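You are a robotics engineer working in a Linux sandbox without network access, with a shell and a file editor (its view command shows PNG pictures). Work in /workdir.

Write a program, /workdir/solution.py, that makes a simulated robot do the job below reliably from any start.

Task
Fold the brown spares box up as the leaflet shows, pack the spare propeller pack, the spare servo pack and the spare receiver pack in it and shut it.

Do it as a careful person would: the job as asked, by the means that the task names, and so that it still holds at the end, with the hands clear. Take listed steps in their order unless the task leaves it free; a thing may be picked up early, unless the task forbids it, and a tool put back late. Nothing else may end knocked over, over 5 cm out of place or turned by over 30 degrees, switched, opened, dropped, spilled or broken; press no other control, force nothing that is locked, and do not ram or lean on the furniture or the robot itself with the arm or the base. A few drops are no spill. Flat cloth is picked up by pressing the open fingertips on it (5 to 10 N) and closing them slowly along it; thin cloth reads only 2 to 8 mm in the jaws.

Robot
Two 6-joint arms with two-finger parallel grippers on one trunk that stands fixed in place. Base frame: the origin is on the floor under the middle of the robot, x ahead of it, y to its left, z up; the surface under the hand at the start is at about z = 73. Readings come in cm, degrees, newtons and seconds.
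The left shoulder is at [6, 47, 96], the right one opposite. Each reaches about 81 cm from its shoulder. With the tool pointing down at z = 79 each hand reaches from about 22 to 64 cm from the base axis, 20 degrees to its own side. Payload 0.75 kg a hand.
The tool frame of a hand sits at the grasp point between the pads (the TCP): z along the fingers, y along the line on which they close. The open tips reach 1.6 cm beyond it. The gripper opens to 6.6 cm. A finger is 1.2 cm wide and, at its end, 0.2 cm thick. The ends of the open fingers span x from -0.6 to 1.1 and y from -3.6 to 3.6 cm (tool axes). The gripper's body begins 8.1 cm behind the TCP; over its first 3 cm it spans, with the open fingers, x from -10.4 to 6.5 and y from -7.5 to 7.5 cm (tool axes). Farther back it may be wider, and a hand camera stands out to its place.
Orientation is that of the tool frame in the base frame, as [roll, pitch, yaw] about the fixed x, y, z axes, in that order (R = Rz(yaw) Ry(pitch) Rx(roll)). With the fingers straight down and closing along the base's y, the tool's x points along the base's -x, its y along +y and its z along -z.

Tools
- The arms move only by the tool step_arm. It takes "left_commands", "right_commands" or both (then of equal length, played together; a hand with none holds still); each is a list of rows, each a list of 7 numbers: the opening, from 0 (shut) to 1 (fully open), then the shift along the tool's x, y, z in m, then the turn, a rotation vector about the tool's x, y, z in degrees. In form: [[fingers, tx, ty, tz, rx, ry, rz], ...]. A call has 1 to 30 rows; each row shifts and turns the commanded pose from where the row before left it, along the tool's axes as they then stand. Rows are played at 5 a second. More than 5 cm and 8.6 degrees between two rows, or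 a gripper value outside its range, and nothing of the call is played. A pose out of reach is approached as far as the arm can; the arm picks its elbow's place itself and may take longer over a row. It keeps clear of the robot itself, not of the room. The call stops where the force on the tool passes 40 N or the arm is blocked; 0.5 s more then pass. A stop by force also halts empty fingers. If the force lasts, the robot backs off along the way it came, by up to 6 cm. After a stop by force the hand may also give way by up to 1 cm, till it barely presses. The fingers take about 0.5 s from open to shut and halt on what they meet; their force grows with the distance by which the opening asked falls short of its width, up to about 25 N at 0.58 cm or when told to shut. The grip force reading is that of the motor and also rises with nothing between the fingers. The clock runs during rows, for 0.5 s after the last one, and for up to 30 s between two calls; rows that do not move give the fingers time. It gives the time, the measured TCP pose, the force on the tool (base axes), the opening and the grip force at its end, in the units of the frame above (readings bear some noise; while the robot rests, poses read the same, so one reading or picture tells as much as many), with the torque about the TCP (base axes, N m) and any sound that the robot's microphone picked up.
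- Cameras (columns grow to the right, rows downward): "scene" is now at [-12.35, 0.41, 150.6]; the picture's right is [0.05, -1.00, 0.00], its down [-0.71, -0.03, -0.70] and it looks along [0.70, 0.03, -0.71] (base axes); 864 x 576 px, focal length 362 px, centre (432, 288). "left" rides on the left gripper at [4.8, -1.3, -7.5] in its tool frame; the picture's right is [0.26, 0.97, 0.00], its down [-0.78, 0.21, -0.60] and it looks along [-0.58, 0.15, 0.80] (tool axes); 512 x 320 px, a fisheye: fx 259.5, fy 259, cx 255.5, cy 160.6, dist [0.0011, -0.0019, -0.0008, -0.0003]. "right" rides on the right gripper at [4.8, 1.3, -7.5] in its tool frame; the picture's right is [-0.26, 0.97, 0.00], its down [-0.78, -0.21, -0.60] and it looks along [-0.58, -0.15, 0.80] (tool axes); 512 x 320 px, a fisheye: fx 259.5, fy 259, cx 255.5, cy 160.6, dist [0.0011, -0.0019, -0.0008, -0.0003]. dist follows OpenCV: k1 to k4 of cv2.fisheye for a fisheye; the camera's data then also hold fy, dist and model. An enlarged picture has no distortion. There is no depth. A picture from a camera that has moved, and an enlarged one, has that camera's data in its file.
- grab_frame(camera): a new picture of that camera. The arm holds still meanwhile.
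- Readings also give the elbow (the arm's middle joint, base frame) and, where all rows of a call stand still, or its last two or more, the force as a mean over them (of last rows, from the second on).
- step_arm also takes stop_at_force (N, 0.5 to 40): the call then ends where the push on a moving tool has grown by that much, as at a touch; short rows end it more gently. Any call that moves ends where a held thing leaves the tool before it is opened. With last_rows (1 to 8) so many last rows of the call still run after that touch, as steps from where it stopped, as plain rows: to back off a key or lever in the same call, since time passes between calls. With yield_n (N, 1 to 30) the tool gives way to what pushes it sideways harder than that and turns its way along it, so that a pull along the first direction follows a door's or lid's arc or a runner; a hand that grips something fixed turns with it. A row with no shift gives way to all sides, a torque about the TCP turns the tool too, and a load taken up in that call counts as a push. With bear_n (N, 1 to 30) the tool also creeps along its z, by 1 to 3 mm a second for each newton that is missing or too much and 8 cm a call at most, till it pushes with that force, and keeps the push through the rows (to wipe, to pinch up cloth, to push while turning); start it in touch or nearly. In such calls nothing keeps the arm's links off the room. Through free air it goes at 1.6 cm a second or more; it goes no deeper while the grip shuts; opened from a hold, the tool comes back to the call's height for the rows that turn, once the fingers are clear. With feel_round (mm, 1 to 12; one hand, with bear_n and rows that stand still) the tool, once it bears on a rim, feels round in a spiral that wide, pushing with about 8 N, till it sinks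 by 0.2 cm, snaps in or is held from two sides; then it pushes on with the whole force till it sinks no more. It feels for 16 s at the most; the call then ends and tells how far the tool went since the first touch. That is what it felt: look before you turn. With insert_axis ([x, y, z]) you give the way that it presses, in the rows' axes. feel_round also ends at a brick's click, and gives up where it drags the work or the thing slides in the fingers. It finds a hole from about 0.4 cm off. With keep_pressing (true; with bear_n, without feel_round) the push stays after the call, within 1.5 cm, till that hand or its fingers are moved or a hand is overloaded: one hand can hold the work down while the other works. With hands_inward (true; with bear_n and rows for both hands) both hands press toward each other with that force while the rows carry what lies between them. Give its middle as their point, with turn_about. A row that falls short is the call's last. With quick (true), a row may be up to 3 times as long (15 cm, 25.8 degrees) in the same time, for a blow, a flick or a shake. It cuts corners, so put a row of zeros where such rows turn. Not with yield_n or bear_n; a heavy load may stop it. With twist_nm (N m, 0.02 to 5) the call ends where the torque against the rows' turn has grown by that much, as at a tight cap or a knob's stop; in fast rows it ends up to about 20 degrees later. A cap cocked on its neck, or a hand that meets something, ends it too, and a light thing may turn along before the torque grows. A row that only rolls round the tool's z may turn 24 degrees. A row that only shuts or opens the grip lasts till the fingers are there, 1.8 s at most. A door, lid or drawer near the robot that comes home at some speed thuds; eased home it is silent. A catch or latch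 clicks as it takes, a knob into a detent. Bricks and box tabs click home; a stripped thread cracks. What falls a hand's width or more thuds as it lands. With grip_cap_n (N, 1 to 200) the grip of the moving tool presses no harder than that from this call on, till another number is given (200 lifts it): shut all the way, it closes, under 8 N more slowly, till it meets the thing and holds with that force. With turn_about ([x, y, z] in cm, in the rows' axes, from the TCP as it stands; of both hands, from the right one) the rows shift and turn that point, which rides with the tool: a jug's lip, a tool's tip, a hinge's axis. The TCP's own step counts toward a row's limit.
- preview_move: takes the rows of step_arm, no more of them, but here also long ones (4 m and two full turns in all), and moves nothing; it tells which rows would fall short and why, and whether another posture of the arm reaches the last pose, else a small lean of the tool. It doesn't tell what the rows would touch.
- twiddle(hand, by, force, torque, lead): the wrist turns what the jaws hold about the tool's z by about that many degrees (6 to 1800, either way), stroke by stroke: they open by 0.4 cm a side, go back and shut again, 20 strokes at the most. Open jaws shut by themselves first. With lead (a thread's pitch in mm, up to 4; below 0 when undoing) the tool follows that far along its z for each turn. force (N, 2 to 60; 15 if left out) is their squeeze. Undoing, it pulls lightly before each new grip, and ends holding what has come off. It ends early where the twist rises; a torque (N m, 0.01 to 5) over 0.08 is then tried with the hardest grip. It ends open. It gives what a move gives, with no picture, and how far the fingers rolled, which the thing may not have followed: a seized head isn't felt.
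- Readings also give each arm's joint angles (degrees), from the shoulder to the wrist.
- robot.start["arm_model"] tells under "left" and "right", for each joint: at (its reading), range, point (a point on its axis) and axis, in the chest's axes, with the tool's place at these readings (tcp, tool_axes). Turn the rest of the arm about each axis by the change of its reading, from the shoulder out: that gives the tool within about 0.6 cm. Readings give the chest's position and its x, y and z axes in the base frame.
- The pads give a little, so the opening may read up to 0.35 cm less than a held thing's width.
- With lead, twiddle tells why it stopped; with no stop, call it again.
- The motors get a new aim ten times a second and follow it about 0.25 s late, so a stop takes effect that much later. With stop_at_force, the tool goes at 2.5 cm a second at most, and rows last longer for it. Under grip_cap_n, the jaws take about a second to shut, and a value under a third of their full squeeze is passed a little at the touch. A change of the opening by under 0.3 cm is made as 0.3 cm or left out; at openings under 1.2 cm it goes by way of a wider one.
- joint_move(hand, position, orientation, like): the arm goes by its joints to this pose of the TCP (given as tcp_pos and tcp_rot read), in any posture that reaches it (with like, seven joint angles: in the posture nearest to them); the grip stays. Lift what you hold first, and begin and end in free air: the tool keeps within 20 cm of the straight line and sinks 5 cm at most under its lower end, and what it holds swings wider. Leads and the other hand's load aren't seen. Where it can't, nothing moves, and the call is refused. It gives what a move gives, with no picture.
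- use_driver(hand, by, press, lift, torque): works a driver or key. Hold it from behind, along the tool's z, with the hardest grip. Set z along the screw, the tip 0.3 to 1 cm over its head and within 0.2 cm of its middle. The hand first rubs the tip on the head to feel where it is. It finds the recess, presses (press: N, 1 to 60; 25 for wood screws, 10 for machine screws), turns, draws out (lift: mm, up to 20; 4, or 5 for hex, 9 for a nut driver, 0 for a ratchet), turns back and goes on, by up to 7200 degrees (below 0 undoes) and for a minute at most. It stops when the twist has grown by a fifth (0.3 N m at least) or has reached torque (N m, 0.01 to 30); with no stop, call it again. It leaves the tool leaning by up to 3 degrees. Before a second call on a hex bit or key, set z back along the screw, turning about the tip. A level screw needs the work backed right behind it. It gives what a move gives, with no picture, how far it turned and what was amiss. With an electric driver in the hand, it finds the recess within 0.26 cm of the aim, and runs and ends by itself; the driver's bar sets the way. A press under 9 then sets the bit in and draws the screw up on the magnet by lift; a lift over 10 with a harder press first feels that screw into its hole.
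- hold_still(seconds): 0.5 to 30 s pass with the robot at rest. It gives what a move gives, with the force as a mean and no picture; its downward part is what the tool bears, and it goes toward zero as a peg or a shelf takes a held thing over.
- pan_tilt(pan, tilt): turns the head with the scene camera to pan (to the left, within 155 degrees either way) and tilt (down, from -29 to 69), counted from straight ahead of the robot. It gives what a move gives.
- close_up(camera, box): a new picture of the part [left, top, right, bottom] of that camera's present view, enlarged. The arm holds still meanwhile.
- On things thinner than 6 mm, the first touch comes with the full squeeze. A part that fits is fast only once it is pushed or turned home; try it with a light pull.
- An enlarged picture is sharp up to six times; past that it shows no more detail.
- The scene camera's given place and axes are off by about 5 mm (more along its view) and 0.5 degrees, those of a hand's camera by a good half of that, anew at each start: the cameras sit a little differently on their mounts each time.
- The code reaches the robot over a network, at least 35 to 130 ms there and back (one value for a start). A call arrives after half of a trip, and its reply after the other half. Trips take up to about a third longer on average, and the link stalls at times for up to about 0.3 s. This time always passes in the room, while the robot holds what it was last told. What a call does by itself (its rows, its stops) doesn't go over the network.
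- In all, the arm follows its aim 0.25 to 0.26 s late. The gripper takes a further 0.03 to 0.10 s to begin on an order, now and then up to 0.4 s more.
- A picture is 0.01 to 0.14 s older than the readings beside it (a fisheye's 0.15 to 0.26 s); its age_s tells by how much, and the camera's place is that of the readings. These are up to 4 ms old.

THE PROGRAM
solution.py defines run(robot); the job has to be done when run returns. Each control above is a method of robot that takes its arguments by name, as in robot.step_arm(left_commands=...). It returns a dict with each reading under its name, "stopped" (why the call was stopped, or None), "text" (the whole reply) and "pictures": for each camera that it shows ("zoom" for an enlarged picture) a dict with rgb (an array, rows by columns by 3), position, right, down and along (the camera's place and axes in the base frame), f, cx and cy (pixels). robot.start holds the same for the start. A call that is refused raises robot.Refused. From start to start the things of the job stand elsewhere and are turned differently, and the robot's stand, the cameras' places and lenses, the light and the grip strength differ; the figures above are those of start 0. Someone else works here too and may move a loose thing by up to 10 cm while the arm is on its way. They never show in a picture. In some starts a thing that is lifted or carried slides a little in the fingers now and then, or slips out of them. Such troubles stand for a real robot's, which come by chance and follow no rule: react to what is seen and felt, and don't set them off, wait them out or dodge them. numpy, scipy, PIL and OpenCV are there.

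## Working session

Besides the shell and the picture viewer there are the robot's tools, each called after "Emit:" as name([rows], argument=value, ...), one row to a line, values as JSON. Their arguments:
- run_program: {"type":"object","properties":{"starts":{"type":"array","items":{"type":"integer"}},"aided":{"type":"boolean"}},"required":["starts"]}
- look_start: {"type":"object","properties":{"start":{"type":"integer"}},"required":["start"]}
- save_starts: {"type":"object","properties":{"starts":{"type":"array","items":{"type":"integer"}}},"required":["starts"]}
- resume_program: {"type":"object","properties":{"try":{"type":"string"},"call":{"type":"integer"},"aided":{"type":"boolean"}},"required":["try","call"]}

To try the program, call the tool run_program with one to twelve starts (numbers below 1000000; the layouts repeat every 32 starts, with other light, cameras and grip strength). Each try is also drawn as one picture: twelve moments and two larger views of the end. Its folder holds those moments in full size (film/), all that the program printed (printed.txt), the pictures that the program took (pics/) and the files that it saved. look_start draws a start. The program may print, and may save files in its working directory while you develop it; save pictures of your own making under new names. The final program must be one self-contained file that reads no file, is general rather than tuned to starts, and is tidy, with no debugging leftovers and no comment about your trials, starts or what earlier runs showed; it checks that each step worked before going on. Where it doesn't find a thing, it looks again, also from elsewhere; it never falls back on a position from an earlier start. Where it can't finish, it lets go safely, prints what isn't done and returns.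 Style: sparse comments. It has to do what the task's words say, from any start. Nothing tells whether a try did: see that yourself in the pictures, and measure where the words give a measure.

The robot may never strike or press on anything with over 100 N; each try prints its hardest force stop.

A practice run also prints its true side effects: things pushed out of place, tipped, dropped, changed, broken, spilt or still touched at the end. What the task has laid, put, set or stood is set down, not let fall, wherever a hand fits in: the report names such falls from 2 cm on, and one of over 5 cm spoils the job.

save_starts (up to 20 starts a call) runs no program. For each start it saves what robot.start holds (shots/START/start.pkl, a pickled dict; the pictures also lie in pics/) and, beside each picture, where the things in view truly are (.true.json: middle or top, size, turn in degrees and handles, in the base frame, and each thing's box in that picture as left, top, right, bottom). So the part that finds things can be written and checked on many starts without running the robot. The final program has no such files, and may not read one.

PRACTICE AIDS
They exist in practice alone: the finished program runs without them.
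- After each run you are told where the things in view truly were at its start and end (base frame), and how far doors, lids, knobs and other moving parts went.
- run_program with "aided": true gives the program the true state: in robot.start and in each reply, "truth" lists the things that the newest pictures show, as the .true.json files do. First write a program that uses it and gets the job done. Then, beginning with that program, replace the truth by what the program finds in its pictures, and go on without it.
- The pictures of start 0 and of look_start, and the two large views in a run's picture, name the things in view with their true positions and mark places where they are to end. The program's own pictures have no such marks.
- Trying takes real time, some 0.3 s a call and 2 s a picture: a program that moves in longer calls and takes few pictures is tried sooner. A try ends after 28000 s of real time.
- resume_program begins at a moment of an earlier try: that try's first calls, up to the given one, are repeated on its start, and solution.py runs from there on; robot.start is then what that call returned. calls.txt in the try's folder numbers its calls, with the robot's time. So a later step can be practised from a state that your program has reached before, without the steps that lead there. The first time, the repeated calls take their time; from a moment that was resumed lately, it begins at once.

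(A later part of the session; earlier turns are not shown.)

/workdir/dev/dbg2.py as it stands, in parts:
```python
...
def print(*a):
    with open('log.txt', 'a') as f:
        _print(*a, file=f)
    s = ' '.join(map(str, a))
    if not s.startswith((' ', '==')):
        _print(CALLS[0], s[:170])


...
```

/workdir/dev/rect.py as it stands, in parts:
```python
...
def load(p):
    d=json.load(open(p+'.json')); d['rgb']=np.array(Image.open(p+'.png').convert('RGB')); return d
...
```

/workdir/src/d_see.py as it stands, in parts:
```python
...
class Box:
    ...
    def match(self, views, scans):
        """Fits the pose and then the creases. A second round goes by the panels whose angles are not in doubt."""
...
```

```bash
cd /workdir && cat src/f_fold.py
```

```text
PIN = 21
ROLLED = [dict(front=48., top=angle, inner=angle + 3) for angle in np.arange(10., 70, 5)] + [dict(front=90., top=78., inner=101.)]
FAR_SIDE, BACK_PLACE, WING_PLACE, LID_PLACE = np.array([(37, 2.5, 180), (36.5, 2, 180), (38, 3, 180), (37, 3.5, 172)])


def side_place(job, s):
    table = job.table
    return np.array([max(43.5, table.near + 15.4), np.clip((table.left + table.right) / 2 + 9, 3, 6), 180]) if s > 0 else FAR_SIDE


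def drag(job, goal, slack=1.5):
    """Slides the blank under two fingertips."""
    rig, box = job.rig, job.box
    A, B = rig.hands
    spots = {A: (0, -4), B: (0, 20)}

    def spot(h, pose):
        return np.array([*pose[:2], TABLE]) + rz(np.radians(pose[2])) @ [*spots[h], 0]

    def stance(h, pose, z):
        """A finger that pushes away from its shoulder trails, or it would jam."""
        G, outward = rz(np.radians(pose[2])), unit((spot(h, box.pose) - h.chain.s) * [1, 1, 0])
        trail = outward * np.clip((spot(h, goal) - spot(h, box.pose)) @ outward / 8, 0, .25)
        return within_reach(h, spot(h, pose) + z * UP, tool(G[:, 1] * h.side * tan(20) - trail - UP, -h.side * G[:, 0]))
    for more in (0, 0, .7, 1.5):
        if apart(box.pose, goal) < slack + more:
            return
        job.approach(*((h, stance(h, box.pose, 11)) for h in (B, A)))
        ways = {h: spot(h, goal) - spot(h, box.pose) for h in (A, B)}
        rig.move(*[[dict(stance(h, box.pose, 1.5), grip=0), dict(stance(h, box.pose, .3), speed=3), dict(force=-4 * UP, rows=3), dict(rows=1)] for h in (A, B)])
        longest, paths = max(map(np.linalg.norm, ways.values())), []
        for h, way in ways.items():
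            down, z = 5 + 6 * (np.linalg.norm(way) / longest) ** 2, h.at[2] - TABLE
            paths.append([dict(stance(h, box.pose, z), force=-down * UP, rows=3)] +
                         [dict(stance(h, box.pose + (goal - box.pose) * share, z), force=down * (min(.55, .2 * k + .2) * way / max(1, np.linalg.norm(way)) - UP))
                          for k, share in enumerate(np.linspace(0, 1, int(longest) + 4)[1:])] + [dict(rows=2)])
        rig.move(*paths)
        note(job, 'drag', (A.at - A.tip) * 10, A.felt, (B.at - B.tip) * 10, B.felt)
        rig.move(*[[dict(force=NONE), within_reach(h, h.tip + 4 * UP, h.R), dict(within_reach(h, h.tip + 11 * UP, h.R), grip=1)] for h in (A, B)])
        box.pose = goal
        job.look()
    if apart(box.pose, goal) > slack + 2:
        raise Stuck('the blank does not slide')


def pin_station(box, y, x=0):
    P, ex, ey = box.frame()
    return dict(tip=P(x, y, 10), R=tool(-ey * .9 - UP, ex))


def pin(job, y, force, x=0):
    """Hand B holds the blank down with its fingertips."""
    P, B = job.box.frame()[0], job.rig.B
    job.rig.go(B, [dict(tip=P(x, y, 1.7), grip=1), dict(tip=P(x, y, .4), speed=3), dict(force=-5 * UP), dict(rows=1)])
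    job.rig.go(B, [dict(tip=B.at, force=-force * UP)])


def unpin(job):
    return [dict(force=NONE), dict(tip=job.rig.B.tip + 7 * UP + 2 * job.box.frame()[2]), dict(tip=job.rig.B.tip + 11 * UP + 5 * job.box.frame()[2], grip=1)]


class Side:
    """The outer finger of hand A at one of the two sides; x counts outward."""
    WIDTH, PUSH = 4.75, 16

    def __init__(self, job, s):
        self.job, self.rig, self.s, self.floor = job, job.rig, s, 0

    def at(self, x, z, y=-4.5, **more):
        (P, ex, ey), s = self.job.box.frame(), self.s
        R = tool(-s * ex * tan(12) + ey * tan(12 if s > 0 else 20) - UP, ex - s * ey * tan(15))
        return dict(tip=P(s * x, y, z), R=R, finger=s, **more)

    def push(self, inward, up):
        return -inward * self.s * self.job.box.frame()[1] + up * UP

    def where(self):
        P, ex, _ = self.job.box.frame()
        p = self.rig.A.finger(self.s) - P(0, 0)
        return self.s * p @ ex, p[2]

    def bear(self):
        """Keeps up the pin's push, which changes as its arm is drawn aside."""
        B = self.rig.B
        return [dict(force=B.force - np.clip(.7 * (25 - B.felt[2]), -3, 3) * UP)]

    def touch_down(self, y):
        """Returns the waypoint that slides the fingertip on to the edge: slantwise, where a move away from the shoulder would jam it."""
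        skew = .35 * (1 + self.s)
        self.rig.move([dict(grip=1), self.at(14.4, 1.5, y + skew), self.at(14.4, .1, y + skew, speed=3), dict(force=-6 * UP), dict(rows=2)])
        self.floor = self.where()[1]
        return self.at(13.2, self.floor, y, force=self.push(3 + skew, skew - 6) - 4 * skew * self.job.box.frame()[2], speed=3)

    def lift(self):
        """Breaks the crease: pushed square against the cut edge, the pad lifts it by friction. Tells how far it rose."""
        rig, at, push, A = self.rig, functools.partial(self.at, y=-3.7), self.push, self.rig.A
        ey = self.job.box.frame()[2]
        level = wanted = push(self.PUSH, 0) + 1.5 * ey
        rig.move([self.touch_down(-3.7), dict(force=level - 6 * UP, rows=4), dict(rows=1)],
                 [dict(rows=3), dict(force=push(-.65 * self.PUSH, -PIN - 3 + 3 * self.s), rows=4)])
        rig.move([dict(tip=A.at, force=level - 2 * UP, rows=3), dict(rows=1)], self.bear())
        edge, start, angle, extra = self.where()[0], A.at, 0, 2 + self.s
        note(self.job, 'edge', self.floor, self.where(), A.pressure(self.s), rig.B.felt)
        log = []
        for _ in range(12):
            aim = angle + 4
            sn, cs = sincos(aim)
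            up = (min(7, aim / 2) - self.PUSH * sn) / cs + extra
            rig.move([dict(tip=start + push(self.WIDTH * (1 - cs), self.WIDTH * sn), force=level + up * UP, rows=3), dict(rows=1)], self.bear())
            x, z = self.where()
            risen = np.degrees(np.arcsin(np.clip((z - self.floor) / self.WIDTH, 0, 1)))
            log.append(f'{risen:.0f}:' + fmt([A.pressure(self.s) @ push(1, 0), A.pressure(self.s) @ ey, A.pressure(self.s)[2], rig.B.pressure()[2]]).replace(' ', ','))
            if edge - x > self.WIDTH * (1 - sincos(risen)[1]) + 1.8:
                break
            angle = risen
            if angle > 18:
                break
            level = level + .6 * (wanted - A.pressure(self.s)) * [1, 1, 0]
            extra += np.clip(.25 * (aim - angle), -1, .8)
        note(self.job, 'lift', *log, edge - x, extra, (rig.B.at - rig.B.tip) * 10, peek=A)
        rig.move([dict(force=NONE), at(14.4, 2.6, speed=5), at(14.4, 10)], [dict(force=-PIN * UP, rows=2)])
        return angle

    def swept(self, a):
        sn, cs = sincos(a)
        z = np.interp(a, [15, 45, 75], [0, 2, 3.2]) if a < 78 else 3.3 * sn
        x = self.WIDTH * cs - (self.WIDTH * sn - z) * tan(12) if a < 78 else 3.3 * cs
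        force = self.push(np.interp(a, [15, 45, 75, 135], [13, 10, 8, 7]), np.interp(a, [15, 25, 45, 75, 135], [0, 6, 2, -1, -9]))
        return self.at(8.9 + x, self.floor + z, grip=np.interp(a, [60, 90], [1, .6]), force=force + (1 + self.s) * self.job.box.frame()[2], speed=3)

    def sweep(self, start, depth):
        """Turns the side far over, as it springs back, and presses it that much deeper than it first goes."""
        rig, at, A = self.rig, self.at, self.rig.A
        ey = self.job.box.frame()[2]
        if start < 45:
            rig.move([self.touch_down(-4.5), at(13, self.floor, force=self.push(12, -4))], [dict(rows=2), dict(force=self.push(-10, -PIN) - (1 + self.s) * ey)])
            for angles in ((15, 22, 30), (45, 60)):
                rig.move([self.swept(a) for a in angles] + [dict(rows=1)])
                note(self.job, ' ', angles[-1], self.where(), A.pressure(self.s), rig.B.pressure(), rig.B.felt)
            for _ in range(3):
                if self.where()[0] > 12:
                    rig.move([dict(force=A.force + 3 * UP), dict(rows=1)])
                    note(self.job, '  nudge', self.where(), A.pressure(self.s), rig.B.pressure(), rig.B.felt)
        else:
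            rig.move([at(12, 10, grip=1), at(12, 3, speed=6)])
        for angles in ((75, 90, 105), (120, 133)):
            rig.move([self.swept(a) for a in angles] + [dict(rows=1)], [dict(force=self.push(-5, -15))])
            note(self.job, ' ', angles[-1], self.where(), A.pressure(self.s), rig.B.pressure(), rig.B.felt)
        rig.move([dict(rows=4)])
        z = self.where()[1]
        log = []
        for _ in range(15 if z > 1.5 else 0):
            rig.move([dict(force=A.force - 1.3 * UP, tip=A.tip + self.push(.04, -.05)), dict(rows=1)])
            log.append(z - self.where()[1])
            if z - self.where()[1] > depth or A.felt[2] > 28:
                break
        note(self.job, 'pressed', z, self.where(), len(log), log[-3:], A.felt, peek=A)
        rig.move([dict(self.swept(120), force=self.push(3, 0)), dict(self.swept(100), force=NONE), at(10.5, 4, speed=4, grip=.8), at(11, 12, grip=1)],
                 [dict(force=-15 * UP)])


def fold_side(job, s):
    rig, box, side = job.rig, job.box, Side(job, s)
    name, ears = ('side', s), [('front ear', s), ('back ear', s)]
    if box.angles[name] > 84:
        return
    drag(job, side_place(job, s))
    job.approach((rig.A, side.at(14.4, 10)), (rig.B, pin_station(box, -.7, s)))
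    if box.angles[name] < 12:
        pin(job, -.7, PIN, s)
        risen = side.lift()
        rig.move([], unpin(job))
        job.look(rig.A, scans=[span(name, 0, 24)])
        if risen < 16.5 and box.angles[name] < 5:
            raise Stuck('the side stays flat')
    depth = .5 + .05 * s
    for _ in range(3):
        pin(job, 1.5, PIN, -s)
        side.sweep(box.angles[name], depth)
        rig.move([], unpin(job))
        box.angles.update(dict.fromkeys(ears, -25))
        job.look(rig.A, scans=[span(name, 0, 108)] + [span(ear, -45, 15) for ear in ears])
        if not 20 < box.angles[name] < 84:
            break
        depth += .03 * (87 - box.angles[name]) * (box.angles[name] > 70)
    if box.angles[name] < 84:
        raise Stuck('the side does not stand')


def twist_ear(job, h, name, s):
    """Grips an ear from above, turns it right back onto its side, and lets it spring out to square."""
    rig, box, ear = job.rig, job.box, (name, s)
    P, ex, ey = box.frame()
    end, reach = (-1, 4.5) if name == 'front ear' else (1, 4.2)

    def pose(a, back=0, **more):
        up = spin(-s * ey, 91) @ ex * s
        flap = spin(end * s * up, a) @ ey * end
        return dict(tip=P(8.65 * s, 8.82 * end, .15) + up * (2.7 + back) + flap * reach, R=tool(-up, np.cross(up, flap) * flip), **more)

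    def stroke():
        """The angles that the wrist's roll allows, from near the ear's own on."""
        angles = np.linspace(box.angles[ear], 160, 21)
        free = np.array([abs(h.joints(w['tip'], w['R'])[5]) < 2.95 for w in map(pose, angles)])
        first = free.argmax()
        return angles[first:][np.minimum.accumulate(free[first:])] if free.any() and angles[first] < angles[0] + 20 else angles[:1]
    strokes = {}
    for flip in (1, -1):
        strokes[flip] = stroke()
    flip = max(strokes, key=lambda flip: 2 * strokes[flip][-1] - strokes[flip][0])
    P, ex, ey = job.approach((h, pose(strokes[flip][0], 8)), scans=[span(ear, -45, 120)])
    angles = stroke()
    if len(angles) < 6:
        raise Stuck(f'the wrist cannot turn the {name}')
    rig.go(h, [pose(angles[0], 4, grip=.7), pose(angles[0], speed=6), dict(grip=0, rows=3), dict(rows=2)])
    if h.gap < .08:
        raise Stuck(f'the {name} is not in the jaws')
    rig.go(h, [pose(a) for a in angles[1:]] + [dict(rows=1)])
    note(job, 'ear', h.gap, h.felt, angles[[0, -1]], peek=h)
    rig.call('hold_still', seconds=3)
    rest = box.angles[ear] = angles[0] + (angles[-1] - angles[0]) / 2 if angles[-1] < 120 else angles[-1] - 70
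    rig.go(h, [pose(a) for a in np.linspace(angles[-1], rest, 6)[1:]] + [dict(grip=.3), dict(rows=2), pose(rest, 4), pose(rest, 8, grip=1)])
    job.look(h, scans=[span(ear, -20, 130)])


def fold_ear(job, h, name, s):
    for _ in range(3):
        if job.box.angles[name, s] > 83:
            return
        twist_ear(job, h, name, s)
    if job.box.angles[name, s] < 80:
        raise Stuck(f'the {name} springs back')


def fold_front_ear(job, s):
    drag(job, FAR_SIDE)
    job.approach((job.rig.B, pin_station(job.box, 11.5)))
    pin(job, 11.5, 15)
    fold_ear(job, job.rig.A, 'front ear', s)
    job.rig.move([], unpin(job))


def lift_front(job):
    """Bends the inner wall's end off the table, so that a finger can get under it."""
    rig, box = job.rig, job.box
    A, B = rig.hands
    P, _, ey = box.frame()
    length, push = 9.5, 13

    def at(y, z, **more):
        return dict(tip=P(0, y, z), R=tool(ey * tan(11) - UP, -ey), finger=1, **more)
    P, _, ey = job.approach((A, at(-20.2, 11)), (B, pin_station(box, 3)))
    pin(job, 3, PIN)
    rig.move([dict(grip=1), at(-20.2, 1.5), at(-20.2, .1, speed=3), dict(force=-6 * UP), dict(rows=2)])
    floor = A.finger(1)[2] - TABLE
    rig.move([at(-18.7, floor, force=4 * ey - 5 * UP, speed=3), dict(force=push * ey - 5 * UP, rows=4), dict(rows=2)],
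             [dict(rows=3), dict(force=-PIN * UP - .3 * push * ey, rows=4)])
    edge = (A.finger(1) - P(0, 0)) @ ey

    def lift(a):
        sn, cs = sincos(a)
        return at(edge + length * (1 - cs), floor + length * sn, force=push * (ey * cs - UP * sn) + min(a / 15, 1) * 5.5 * (UP * cs + ey * sn), speed=4)
    rig.move([lift(a) for a in (0, 5, 10, 15, 20)] + [dict(rows=1)])
    note(job, 'front lift', floor, edge, A.finger(1)[2] - TABLE, A.felt, peek=A)
    rig.move([dict(force=NONE), at(-20.5, 5.5), at(-20.5, 11)], [dict(force=-PIN * UP)])
    rig.move([], unpin(job))
    box.angles.update(top=10, inner=2)
    job.look(A, scans=[span('top', 0, 30)])


def raise_front(job):
    rig, box = job.rig, job.box
    A, B = rig.hands
    P, _, ey = box.frame()

    def at(y, z, lean, gap, fy=0, fz=0, speed=4):
        return dict(tip=P(0, y, z), R=tool(ey * tan(lean) - UP, -ey), finger=1, grip=gap / OPEN, force=fy * ey + fz * UP, speed=speed)

    def held(a, b, push):
        (sa, ca), (sb, cb) = sincos(a), sincos(b)
        return at(-9.15 - 4.7 * ca - 2.8 * cb + .3 * cb, 4.7 * sa + 2.8 * sb - .1, 89 - b, 0, push * sa, push * ca, 6)
    P, _, ey = job.approach((A, at(-20.3, 10, 34, OPEN)), (B, pin_station(box, 5)))
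    pin(job, 5, 11)
    rig.move([dict(grip=1), at(-20.2, 1.3, 34, OPEN, speed=8), at(-20.2, 0, 34, OPEN, 0, -3, 3), dict(rows=1)])
    z = A.finger(1)[2] - TABLE + .15
    rig.move([at(y, z, 34, OPEN, speed=3) for y in (-20.2, -17.4)])
    rig.move([at(-16.8, .6, 34, 5, 4, 3), at(-16, 1.5, 34, 3.5, 4, 3), at(-15.5, 2, 34, 2, 4, 3), dict(rows=1), at(-15.5, 2.2, 34, 0, 3, 3), dict(rows=3)])
    note(job, 'scoop', z, A.gap, A.felt, peek=A)
    if not .08 < A.gap < 1.2:
        raise Stuck('the inner wall is not in the jaws')
    for rows in (((15, 55, 5), (30, 60, 6), (45, 70, 6)), ((60, 78, 6), (72, 88, 5), (82, 100, 4))):
        rig.move([held(*row) for row in rows] + [dict(rows=2)])
    note(job, 'raised', A.gap, A.felt, peek=A)
    rig.move([dict(rows=8), at(-10.5, 6.8, 4, 2, 2), at(-12.9, 6.2, 19, 4), at(-16.7, 5.6, 29, 6, speed=6), at(-20, 11, 35, 6, speed=10)])
    rig.move([], unpin(job))
    box.angles.update(front=45, top=15, inner=3)
    job.look(A, scans=[span('front', 0, 70)])


def fold_front_wall(job):
    if job.box.angles['front'] < 35:
        drag(job, FAR_SIDE, 3)
        lift_front(job)
        raise_front(job)
    if job.box.angles['front'] < 35:
        raise Stuck('the front wall stays down')


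def pinch_front(job):
    """Squeezes the doubled wall, freeing it by pushes, and lets go downward: the sliding pad draws the tabs toward their slots."""
    rig, A = job.rig, job.rig.A
    log = []
    for _ in range(9):
        if A.at[2] < TABLE + .8:
            rig.move([dict(force=NONE), dict(tip=A.tip + .5 * UP, grip=(A.gap + .4) / OPEN, force=4 * UP, rows=3), dict(rows=3), dict(grip=0, rows=2)])
            log.append('regrip')
        rig.move([dict(force=NONE), dict(rows=7)])
        doubled = .6 < A.gap < 1.1
        log.append(fmt([A.gap, A.at[2] - TABLE]))
        rig.move([dict(force=-28 * UP), dict(rows=4)])
        log.append(fmt([A.gap, A.at[2] - TABLE]))
        if doubled and (rig.clicks >= 2 or A.at[2] > TABLE + .8):
            break
    note(job, 'pinched', *log, A.felt, rig.last[A.name + '_gripper_force'], peek=True)
    rig.move([dict(force=-15 * UP), dict(grip=.2, rows=4), dict(force=NONE, grip=.4), dict(rows=3), dict(tip=A.tip + 10 * UP)], [dict(rows=20)] + unpin(job))


def roll_front(job):
    """Rolls the inner wall over the ears. Once its creases are soft, the outer finger has to stand the front wall up first."""
    rig, box = job.rig, job.box
    A, B = rig.hands
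    P, _, ey = box.frame()

    def at(y, z, lean, gap, fy=0, fz=0, speed=4, finger=-1):
        return dict(tip=P(0, y, z), R=tool(ey * tan(lean) - UP, -ey), finger=finger, grip=gap / OPEN, force=fy * ey + fz * UP, speed=speed)
    P, _, ey = job.approach((A, at(-19.2, 12.5, 40, 4)), (B, pin_station(box, 5)))
    pin(job, 5, 11)
    rig.clicks = 0
    if box.angles['top'] + box.angles['inner'] < 50:
        rig.move([at(-19.2, 12.5, 40, 4), at(-19.2, 6, 41, 4, speed=10), at(-15.7, 5.8, 41, 4, speed=8)])
        rig.move([at(*row) for row in ((-12.7, 7.05, 41, 4, 3, 1), (-10.2, 7.55, 41, 4, 3, 0), (-8.5, 7.05, 37, 4.2, 3, -2))])
        over = (-7.5, 6, 26, 4.2, 3, -4), (-6.9, 4.7, 15, 4.3, 2, -6), (-6.35, 3.35, 4, 4.1, 2, -7)
    else:
        rig.move([at(y, z, 41, OPEN, fy, finger=1) for y, z, fy in ((-19, 9, 0), (-13, 2.2, 0), (-11.1, 2.9, 3), (-9.6, 3.4, 4))] + [dict(rows=1)])
        note(job, 'upright', A.felt, peek=True)
        over = (-6.5, 6.1, 41, 4.1, 4, -1), (-6.3, 5.3, 30, 3.8, 3, -4), (-6.1, 4.3, 15, 3.6, 2, -6), (-6, 3.25, 4, 3.6, 2, -7)
    home = (-6, 2.2, -1, 3.7, 0, -6), (-6.2, 1.3, -1, 3.3, 0, -5), (-6.8, 1.1, -1, 2.6, 0, -3), (-7.5, 1.2, -1, 1.9), (-8.2, 1.4, -1, 1.2, 0, 1), (-8.5, 1.5, -1, 0, 0, 1)
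    rig.move([at(*row) for row in over + home] + [dict(rows=2)])
    pinch_front(job)
    job.look(A, scans=[ROLLED])
```

```bash
cd /workdir && python3 - <<'P'
import re
L=[l.split() for l in open('runs/125_start367/calls.txt') if re.match(r'\d+ ',l)]
ab={'step_arm':'s','joint_move':'J','close_up':'z','grab_frame':'g','hold_still':'H','pan_tilt':'P'}
prev=0
out=[]
for n,t,_,c in L:
    out.append(f"{n}{ab[c]}{float(t)-prev:.1f}"); prev=float(t)
i=[k for k,l in enumerate(L) if l[3]=='hold_still']
print(i)
print(' '.join(out[i[19]:i[19]+90]))
P
ls runs/125_start367/pics | grep png | awk -F_ '$1>215 && $1<330' | tr '\n' ' '; cat dev/strip.py
```

```text
[10, 13, 16, 19, 22, 25, 28, 31, 34, 39, 42, 45, 48, 51, 54, 57, 60, 63, 209, 225, 341, 358, 392, 404]
226H3.5 227s5.3 228z0.0 229g0.2 230s3.9 231J1.4 232J1.2 233z0.0 234g0.2 235g0.1 236s3.1 237s1.8 238s3.2 239s2.3 240s2.8 241s2.6 242s3.4 243z0.1 244g0.1 245J1.9 246J0.9 247z0.1 248g0.1 249g0.1 250s3.2 251s1.0 252s2.8 253s1.9 254s1.6 255s1.6 256s1.8 257s1.6 258s1.8 259J1.6 260J2.3 261z0.1 262z0.7 263z0.2 264z0.2 265J1.8 266J2.2 267z0.1 268g0.1 269g0.1 270s3.2 271s1.8 272s3.2 273s2.4 274s2.8 275s2.7 276s3.4 277z0.1 278g0.1 279J2.1 280J0.8 281z0.1 282g0.1 283g0.1 284s3.5 285s0.9 286s2.8 287s1.8 288s2.6 289s2.2 290s2.2 291s4.8 292s2.8 293z0.1 294g0.2 295J1.8 296J1.0 297z0.0 298g0.2 299g0.1 300s3.2 301s1.0 302s2.4 303s3.4 304s3.7 305s2.2 306s3.4 307s4.0 308s3.4 309s4.0 310s3.4 311s4.0 312s3.4 313s7.4 314s0.8 315z0.1
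230_zoom.png 231_left.png 233_zoom.png 234_right.png 238_zoom.png 239_left.png 247_zoom.png 248_left.png 251_zoom.png 252_right.png 256_zoom.png 257_left.png 265_zoom.png 266_left.png 270_zoom.png 271_left.png 272_right.png 281_zoom.png 282_left.png 285_zoom.png 286_left.png 287_right.png 300_zoom.png 301_zoom.png 302_zoom.png 303_zoom.png 306_zoom.png 307_left.png 308_right.png 317_zoom.png 318_left.png 321_zoom.png 322_left.png 323_right.png exec(open('/workdir/dev/lib2.py').read())
import glob, os, sys
d, a, b = sys.argv[1], int(sys.argv[2]), int(sys.argv[3])
w = int(sys.argv[4]) if len(sys.argv) > 4 else 450
ps = [p for p in sorted(glob.glob(f'/workdir/runs/{d}/pics/*.png')) if a <= int(os.path.basename(p)[:3]) <= b]
ims = []
for p in ps:
    im = cv2.resize(np.array(Image.open(p).convert('RGB')), (w, w * 16 // 25), interpolation=cv2.INTER_AREA)
    cv2.putText(im, os.path.basename(p), (4, 16), 0, .5, (255, 255, 0), 1)
    ims.append(im)
sheet(ims, 1800 // w, '/tmp/m.png')
```

```bash
cd /workdir && python3 dev/strip.py 125_start367 281 323 450; cat runs/125_start367/printed.txt | head -3
```

```text
fold up the front wall: stopped in row 6 (left hand): the force on the tool passed its limit at 40 N (the readings are from after the stop); the commanded pose is now the measured one
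pack the propeller pack: the propeller pack does not lie in its place
The box is folded, packed and shut.
```

View /tmp/m.png

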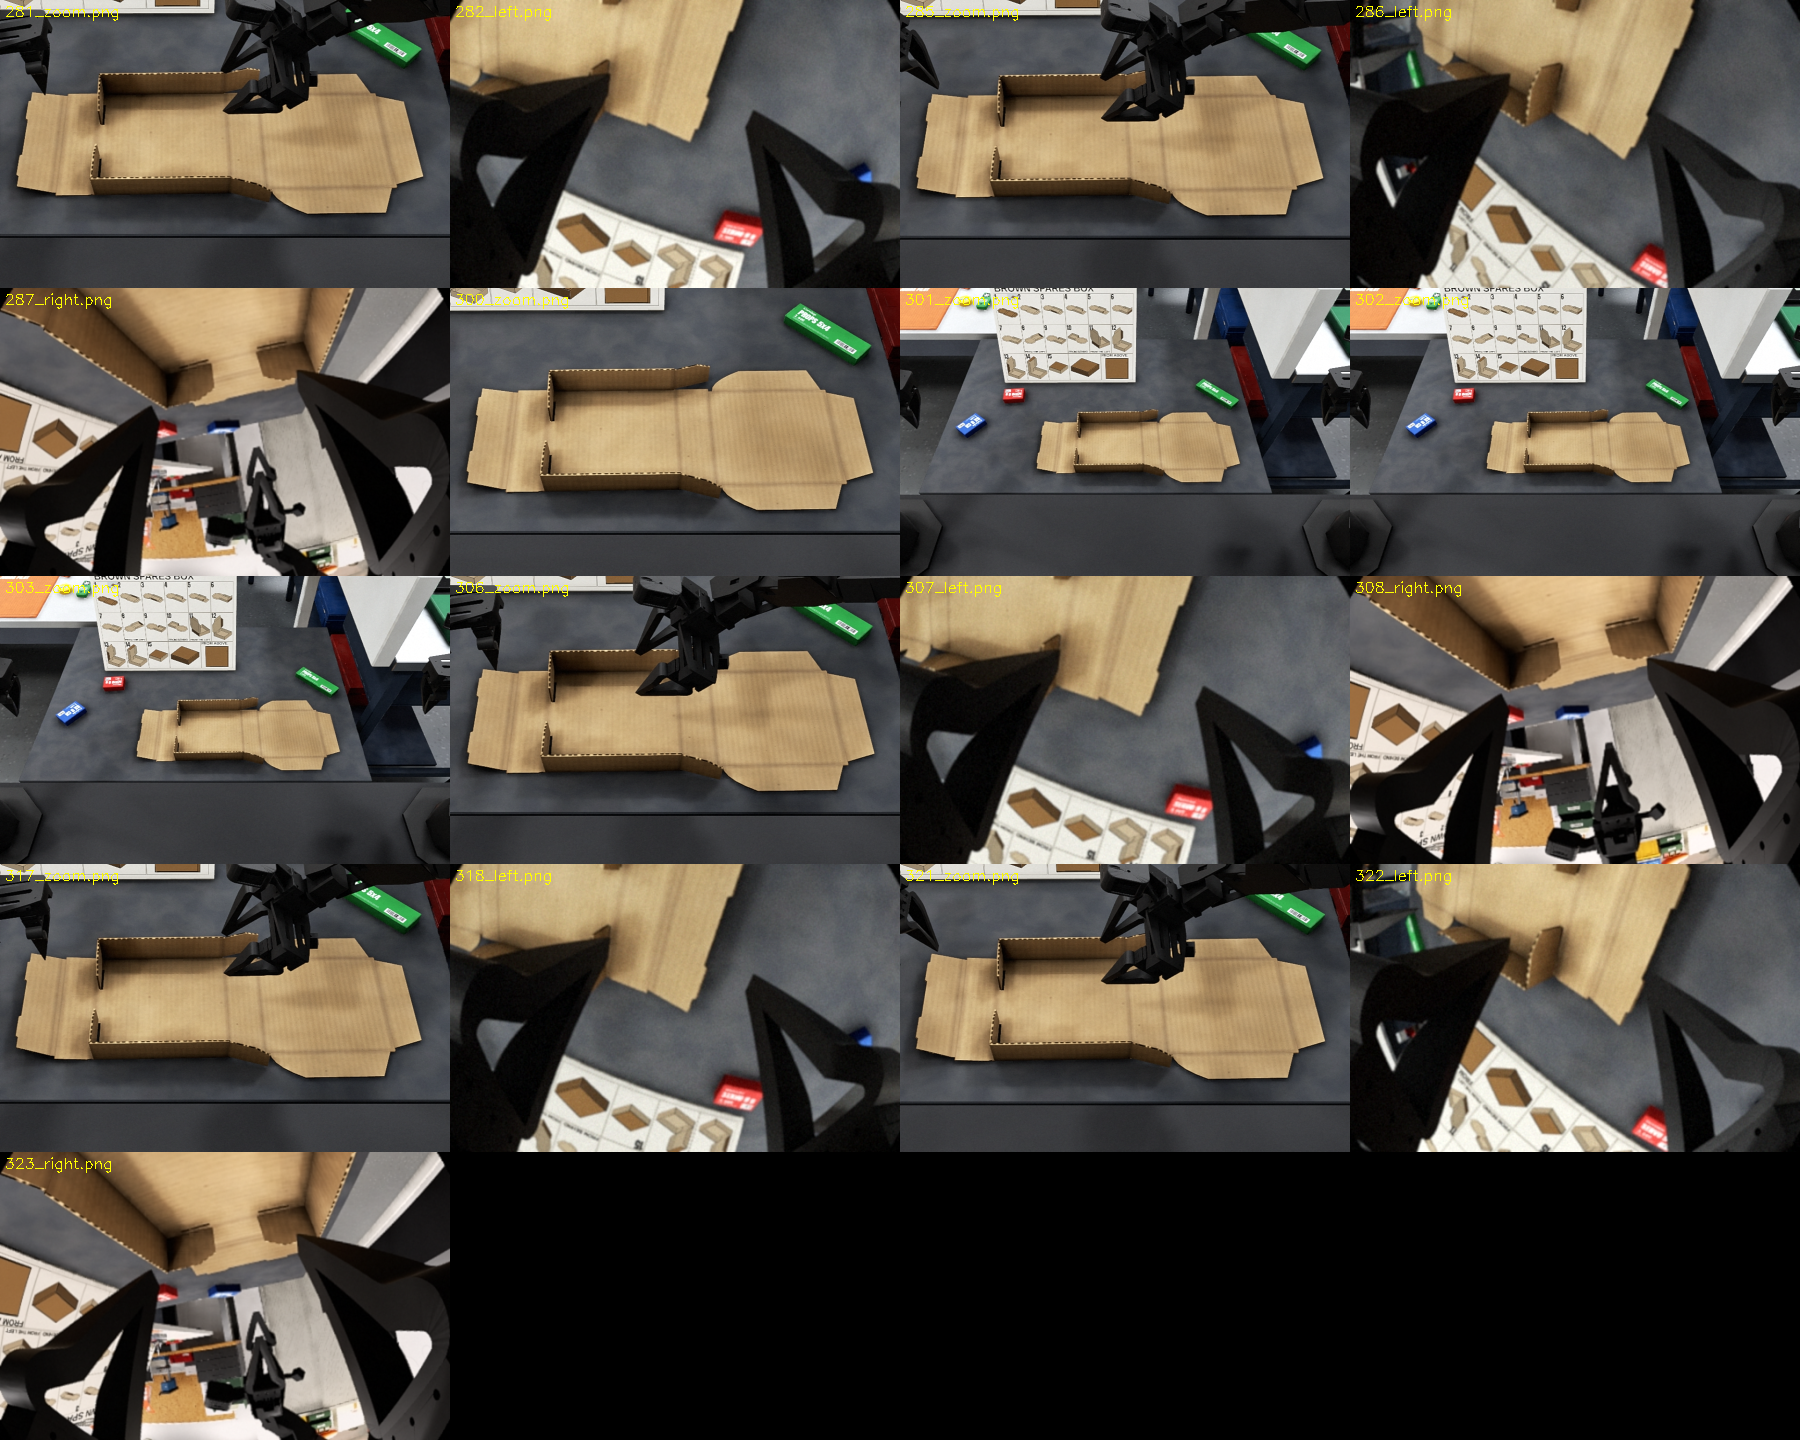

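```bash
cd /workdir && for f in $(ls runs/*/log.txt | tail -75); do grep -A2 "front lift" $f | cut -c1-130 | tr '\n' '|' | sed "s|^|$(basename $(dirname $f)) |"; echo; done | grep lift | cut -c1-330 | tail -40; cat > /tmp/pr.py <<'P'
def run(robot):
    r = robot.grab_frame(camera='left')
    print([(t['name'][17:], t.get('now')) for t in r['truth'] if 'now' in t])
P
cp /tmp/pr.py solution.py
```

```text
083_start14  261 front lift -0.09 -19.22 3.82 [-0.7 11 0.9] top=34 iw=17| 265 look 37.9,3.6,181 e[-0.1 -0.1 -0.4] q0.82 top=12 iw=3| 276 scoop 0.16 0.19 [2.2 -2.5 -0.2] fw=19 top=25 iw=10|
083_start21  249 front lift -0.07 -19.26 3.95 [0.4 11 3.1] top=34 iw=18| 253 look 37.6,2.9,181 e[0.2 -0.1 -0.4] q0.80 top=12 iw=3| 264 scoop 0.18 0.19 [2.2 -2.9 -0] fw=18 top=26 iw=10|
083_start26  250 front lift -0.08 -19.32 3.89 [-0.5 10 2.5] top=35 iw=17| 254 look 37.7,3.0,179 e[0.8 -0.6 -0.9] q0.79 top=13 iw=3| 265 scoop 0.19 0.19 [2.8 -4.1 0.1] fw=18 top=26 iw=10|
083_start28  306 front lift 0.07 -19.13 3.82 [-1.4 11 2.5] top=30 iw=18| 310 look 37.5,2.9,180 e[0.2 -0.2 -0.2] q0.78 top=10 iw=4| 321 scoop 0.30 0.19 [2.9 -4.1 0.1] fw=20 top=23 iw=12|
083_start3  248 front lift -0.10 -19.23 3.71 [-1.4 11 2.6] top=33 iw=16| 252 look 37.6,3.3,181 e[0.3 0.2 -0] q0.84 top=12| 263 scoop 0.14 0.18 [1.5 -3.8 -0] fw=18 top=25 iw=10|
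083_start6  319 front lift -0.05 -19.36 3.74 [-1.3 12 2.5] top=30 iw=19| 323 look 37.4,3.3,182 e[-0.1 0.2 -0.1] q0.83 top=10(+2) iw=4(-2)| 334 scoop 0.20 0.19 [4.2 -4.2 0.2] fw=19 top=22 iw=13|
084_start0  260 front lift -0.12 -19.10 3.88 [-1.4 10 3.9] top=27 iw=28| 264 look 37.1,3.1,182 e[-0.2 0.2 0.7] q0.88 top=8(+5) iw=8(-4)| 275 scoop 0.14 0.20 [3.1 -3.2 -0.1] fw=15 top=20 iw=19|
084_start17  247 front lift 0.05 -19.19 3.96 [-0.3 11 2.8] top=34 iw=17| 251 look 37.3,2.7,181 e[-0.2 -0.1 0.5] q0.82 top=12(+3) iw=3| 262 scoop 0.28 0.18 [1.7 -3.6 0.1] fw=17 top=25 iw=12|
084_start18  255 front lift 0.09 -19.23 4.00 [-0.5 9 1] top=36 iw=15| 259 look 37.7,3.6,180 e[-0.3 -0.4 0.1] q0.76 top=14| 270 scoop 0.33 0.20 [3.7 -3.3 -0.1] fw=17 top=28 iw=8|
084_start2  290 front lift -0.06 -19.30 3.86 [0 10 2.9] top=36 iw=15| 294 look 38.3,3.6,180 e[0.3 0.3 0.8] q0.80 top=13| 305 scoop 0.19 0.17 [3.3 -4 -0.2] fw=20 top=26 iw=8|
084_start4  271 front lift -0.04 -19.32 3.89 [-0.9 10 1.4] top=34 iw=17| 275 look 37.3,3.0,181 e[0.1 -0.4 0.1] q0.81 top=12 iw=3| 286 scoop 0.21 0.20 [1.8 -3.6 -0.1] fw=17 top=24 iw=11|
084_start6  238 front lift -0.11 -19.31 3.78 [-1.4 11 2.2] top=33 iw=18| 242 look 37.7,3.4,180 e[-0.1 0.2 0] q0.82 top=12 iw=3| 253 scoop 0.15 0.19 [3 -3.6 0.1] fw=19 top=24 iw=11|
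084_start7  259 front lift -0.15 -19.25 3.80 [-0.2 9 2.4] top=33 iw=20| 263 look 37.7,3.9,180 e[0.5 -0.1 -0.2] q0.80 top=12(+3) iw=5| 274 scoop 0.10 0.17 [2.9 -2.8 0] fw=17 top=24 iw=12|
086_start10  250 front lift 0.07 -19.30 4.02 [-0.2 10 1.7] top=36 iw=17| 254 look 37.7,3.4,180 e[0.9 -0.1 -0.1] q0.79 top=13(+2)| 265 scoop 0.31 0.18 [3.5 -4.3 0.1] fw=19 top=26 iw=9|
086_start11  249 front lift -0.11 -19.24 3.83 [-0.4 10 1.9] top=35 iw=17| 253 look 37.7,3.3,180 e[-0.2 -0.3 -1.1] q0.81 top=12| 258 look 37.8,3.3,180 e[-0.1 -0.3 -1.1] q0.82 lbe=-34(+5)|
086_start13  251 front lift -0.06 -19.24 3.81 [-0.9 11 2.3] top=33 iw=17| 255 look 37.9,3.9,180 e[-0.2 0.1 0.1] q0.87 top=12| 266 scoop 0.18 0.20 [0.8 -2.7 -0.1] fw=18 top=25 iw=11|
086_start15  250 front lift 0.04 -19.16 4.00 [-1.5 9 1.9] top=21 iw=34| 254 look 37.3,3.0,181 e[0.1 -0.3 -0.2] q0.81 top=5(+7) iw=12(-7)| 259 look 37.3,3.0,181 e[0.1 -0.3 -0.1] q0.80 rbe=-26(-2)|
086_start16  249 front lift 0.00 -19.14 3.98 [0 9 1.6] top=33 iw=19| 253 look 37.3,3.5,181 e[0.2 0.2 0.4] q0.86 top=11(+2) iw=4| 264 scoop 0.25 0.21 [2.6 -3.7 0] fw=18 top=25 iw=11|
086_start5  290 front lift 0.03 -19.39 3.92 [0.5 11 2.5] top=31 iw=21| 294 look 37.8,3.9,179 e[0.1 -0.5 -0.7] q0.82 top=10(+2) iw=5(-3)| 305 scoop 0.27 0.17 [2.5 -3 0.2] fw=20 top=22 iw=13|
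086_start8  268 front lift -0.15 -19.34 3.70 [0.5 10 1.1] top=33 iw=17| 272 look 37.3,3.1,181 e[0.4 -0.1 -0.1] q0.85 top=12| 283 scoop 0.07 0.18 [3 -4.3 -0] fw=20 top=24 iw=9|
086_start9  262 front lift -0.02 -19.21 3.82 [-1.4 10 1.3] top=32 iw=19| 266 look 37.8,3.1,180 e[0.3 -0.3 -0.2] q0.78 top=11(+2) iw=4| 277 scoop 0.19 0.18 [1.7 -2.8 0.4] fw=18 top=24 iw=12|
089_start51  272 front lift -0.08 -19.23 3.78 [-0.4 11 2.5] top=31 iw=20| 276 look 37.6,3.4,180 e[-0.2 0 -0.5] q0.77 top=10(+2) iw=4(-3)| 287 scoop 0.17 0.19 [2.8 -3.7 0.3] fw=18 top=22 iw=13|
089_start52  260 front lift -0.03 -19.41 3.83 [-1.5 9 2.8] top=34 iw=17| 264 look 37.9,3.7,181 e[0.2 -0.1 -0] q0.84 top=12 iw=3| 275 scoop 0.19 0.17 [2.6 -3.4 -0.5] fw=19 top=26 iw=10|
089_start54  248 front lift -0.10 -19.29 3.67 [-1.3 11 2.8] top=32 iw=17| 252 look 37.6,3.3,181 e[0.5 -0.1 -0.4] q0.88 top=11| 263 scoop 0.13 0.22 [2.7 -3.9 0.2] fw=17 top=24 iw=11|
089_start55  278 front lift 0.00 -19.20 3.78 [-0.9 11 2.4] top=34 iw=16| 282 look 37.6,3.0,181 e[0.3 0.1 -0.4] q0.79 top=12| 293 scoop 0.22 0.17 [3.1 -4 0.1] fw=18 top=26 iw=10|
089_start56  266 front lift -0.12 -19.03 3.93 [2.4 8 1.4] top=37 iw=15| 270 look 37.1,3.3,182 e[0.1 -0.1 -0.2] q0.83 top=13(-2)| 275 look 37.1,3.3,182 e[0.1 -0.1 -0.2] q0.83 iw=-1(+3)|
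089_start57  275 front lift -0.01 -19.23 3.78 [-2.1 10 2.2] top=32 iw=16| 279 look 37.3,3.6,182 e[0 0.2 -0.1] q0.88 top=12| 290 scoop 0.22 0.20 [2.5 -3.9 -0.3] fw=18 top=26 iw=10|
089_start59  254 front lift 0.01 -19.33 4.01 [1.7 8 1.6] top=34 iw=18| 258 look 37.3,2.8,180 e[0.3 0 -0.1] q0.84 top=12 iw=3| 269 scoop 0.23 0.20 [2.9 -3.1 0] fw=20 top=25 iw=10|
089_start61  313 front lift -0.02 -19.34 3.80 [-1.2 10 1.6] top=33 iw=16| 317 look 37.5,3.8,181 e[-0.2 0.2 0.5] q0.76 top=12| 328 scoop 0.21 0.20 [2.2 -3.2 -0.4] fw=18 top=25 iw=11|
100_start111  256 front lift 0.05 -19.29 4.03 [-0.4 8 1.7] top=37 iw=15| 260 look 37.3,2.7,180 e[0 -0.3 -0.5] q0.80 top=14| 271 scoop 0.29 0.20 [3.8 -5 0.1] fw=19 top=27 iw=8|
100_start123  238 front lift -0.03 -19.28 3.84 [-1 11 2.9] top=32 iw=18| 242 look 37.7,3.7,180 e[0.4 -0 0.4] q0.86 top=11 iw=4(-2)| 253 scoop 0.22 0.18 [3 -2.9 -0.1] fw=19 top=24 iw=11|
100_start150  283 front lift -0.04 -19.32 3.94 [0.7 11 2.4] top=32 iw=21| 287 look 37.5,3.1,180 e[0.5 -0 -0.7] q0.88 top=11(+2) iw=6(-2)| 298 scoop 0.17 0.18 [4.3 -3.1 0.1] fw=17 top=24 iw=14|
100_start184  244 front lift -0.07 -19.13 3.89 [0.8 10 1.1] top=32 iw=20| 248 look 37.2,3.0,180 e[0.1 -0.1 -0.7] q0.91 top=11(+2) iw=5(-2)| 259 scoop 0.13 0.17 [1.1 -2.6 0.3] fw=19 top=23 iw=12|
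116_start214  275 front lift -0.03 -19.26 3.78 [0.2 11 2.2] top=32 iw=18| 279 look 37.1,3.4,181 e[0.4 0.1 -0.6] q0.88 top=11 iw=3| 290 scoop 0.18 0.21 [2.4 -4 0] fw=18 top=24 iw=12|
116_start237  261 front lift -0.06 -19.06 3.70 [-0.5 12 3] top=27 iw=23| 265 look 37.5,3.2,181 e[-0.2 0.3 0.7] q0.84 top=8(+4) iw=6(-3)| 276 scoop 0.19 0.20 [3.9 -4.8 -0.1] fw=20 top=19 iw=14|
```

Emit:
resume_program(try="125_start367", call=244, aided=true)

```text
start 367: the program ran to its end; ended at 376 s after 1 calls; force stops 0; side effects: none; picture: runs/135_start367/film.png
truly, at the start (base frame, cm): brown spares box middle [41.1, 14.0, 73.1], turned -172.0 degrees; spare propeller pack middle [50.9, -26.5, 73.9], turned -162.0 degrees; brown spares box inside top [41.2, 13.8, 73.3], turned -172.0 degrees; spare servo pack middle [56.8, 33.7, 74.0], turned 95.0 degrees; spare receiver pack middle [44.8, 43.8, 74.0], turned 141.0 degrees; brown spares box right back ear middle [31.8, 1.1, 73.1], turned to 0.0 degrees (shut 90.0, open 0.0); brown spares box right lid wing middle [34.3, -10.0, 73.1], turned to 0.0 degrees (shut 90.0, open 0.0); brown spares box inner wall middle [38.8, 30.7, 73.1], turned to 0.0 degrees (shut 90.0, open 0.0); brown spares box wall top middle [39.2, 28.1, 73.1], turned to -0.0 degrees (shut 90.0, open 0.0); brown spares box right side middle [30.2, 12.5, 73.1], turned to 0.0 degrees (shut 90.0, open 0.0); brown spares box back wall middle [42.7, 2.6, 73.1], turned to -0.0 degrees (shut 90.0, open 0.0); brown spares box front wall middle [39.5, 25.4, 73.1], turned to -0.0 degrees (shut 90.0, open 0.0); brown spares box lid middle [44.2, -8.3, 73.1], turned to 0.0 degrees (shut 90.0, open 0.0); brown spares box left front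 ear middle [50.4, 27.1, 73.1], turned to -0.0 degrees (shut 90.0, open 0.0); brown spares box right front ear middle [28.6, 24.1, 73.1], turned to -0.0 degrees (shut 90.0, open 0.0); brown spares box lid flap middle [45.7, -18.8, 73.1], turned to 0.0 degrees (shut 90.0, open 0.0)
truly, at the end (base frame, cm): brown spares box middle [37.8, 3.8, 73.2], turned -179.0 degrees; spare propeller pack middle [57.8, -29.1, 73.9], turned -135.0 degrees; brown spares box inside top [37.9, 3.6, 73.3], turned -179.0 degrees; spare servo pack middle [56.8, 33.7, 74.0], turned 95.0 degrees; spare receiver pack middle [44.8, 43.8, 74.0], turned 141.0 degrees; brown spares box inner wall middle [37.6, 20.6, 74.0], turned to 5.6 degrees (shut 90.0, open 0.0); brown spares box back wall middle [38.0, -7.7, 73.2], turned to -0.0 degrees (shut 90.0, open 0.0); brown spares box wall top middle [37.6, 18.0, 73.3], turned to 10.0 degrees (shut 90.0, open 0.0); brown spares box left back ear middle [47.6, -7.4, 75.5], turned to -16.8 degrees (shut 90.0, open 0.0); brown spares box right back ear middle [28.5, -7.7, 75.5], turned to -17.1 degrees (shut 90.0, open 0.0); brown spares box front wall middle [37.7, 15.3, 73.2], turned to 0.6 degrees (shut 90.0, open 0.0); brown spares box left front ear middle [43.5, 12.6, 75.6], turned to 91.6 degrees (shut 90.0, open 0.0); brown spares box right front ear middle [31.9, 12.4, 75.6], turned to 91.5 degrees (shut 90.0, open 0.0); brown spares box left side middle [46.6, 3.9, 75.5], turned to 87.3 degrees (shut 90.0, open 0.0); brown spares box right side middle [29.1, 3.7, 75.5], turned to 87.4 degrees (shut 90.0, open 0.0); brown spares box lid middle [38.2, -18.7, 73.1], turned to 0.0 degrees (shut 90.0, open 0.0)
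truly, parts that move: brown spares box right back ear turns from 90 (shut) to 0 (open) degrees: 0 at the start, -37.3 to 0.3 on the way, -17.1 at the end; brown spares box right lid wing turns from 90 (shut) to 0 (open) degrees: 0 at the start, 0 to 0.6 on the way, 0.5 at the end; brown spares box inner wall turns from 90 (shut) to 0 (open) degrees: 0 at the start, -0.2 to 21.8 on the way, 5.6 at the end; brown spares box wall top turns from 90 (shut) to 0 (open) degrees: -0 at the start, -0.2 to 30.4 on the way, 10 at the end; brown spares box right side turns from 90 (shut) to 0 (open) degrees: 0 at the start, 0 to 149.4 on the way, 87.4 at the end; brown spares box back wall turns from 90 (shut) to 0 (open) degrees: -0 at the start, -0 to 0.2 on the way, -0 at the end; brown spares box front wall turns from 90 (shut) to 0 (open) degrees: -0 at the start, -0 to 0.6 on the way, 0.6 at the end; brown spares box lid turns from 90 (shut) to 0 (open) degrees: 0 at the start, -0.2 to 0 on the way, 0 at the end
[('inner wall', 5.6), ('back wall', -0.0), ('wall top', 10.0), ('left back ear', -16.8), ('right back ear', -17.1), ('front wall', 0.6), ('left front ear', 91.6), ('right front ear', 91.5), ('left side', 87.3), ('right side', 87.4), ('lid', 0.0)]
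```

```bash
cd /workdir && cat > solution.py <<'P'
def run(robot):
    print(robot.start['text'])
    r = robot.grab_frame(camera='left')
    print([(t['name'][17:], t.get('now')) for t in r['truth'] if 'now' in t])
    robot.close_up(camera='scene', box=[310, 200, 430, 280])
    robot.close_up(camera='right', box=[150, 60, 390, 210])
P
python3 -c "
import json;print(json.load(open('runs/125_start367/pics/285_zoom.json')))"
```

```text
{'position': [-13.29, 0.01, 149.28], 'right': [0.0011, -1.0, 0.0], 'down': [-0.8188, -0.0009, -0.574], 'along': [0.574, 0.0006, -0.8188], 'f': 1258.4, 'cx': 371.3, 'cy': 264.8, 'age_s': 0.015}
```

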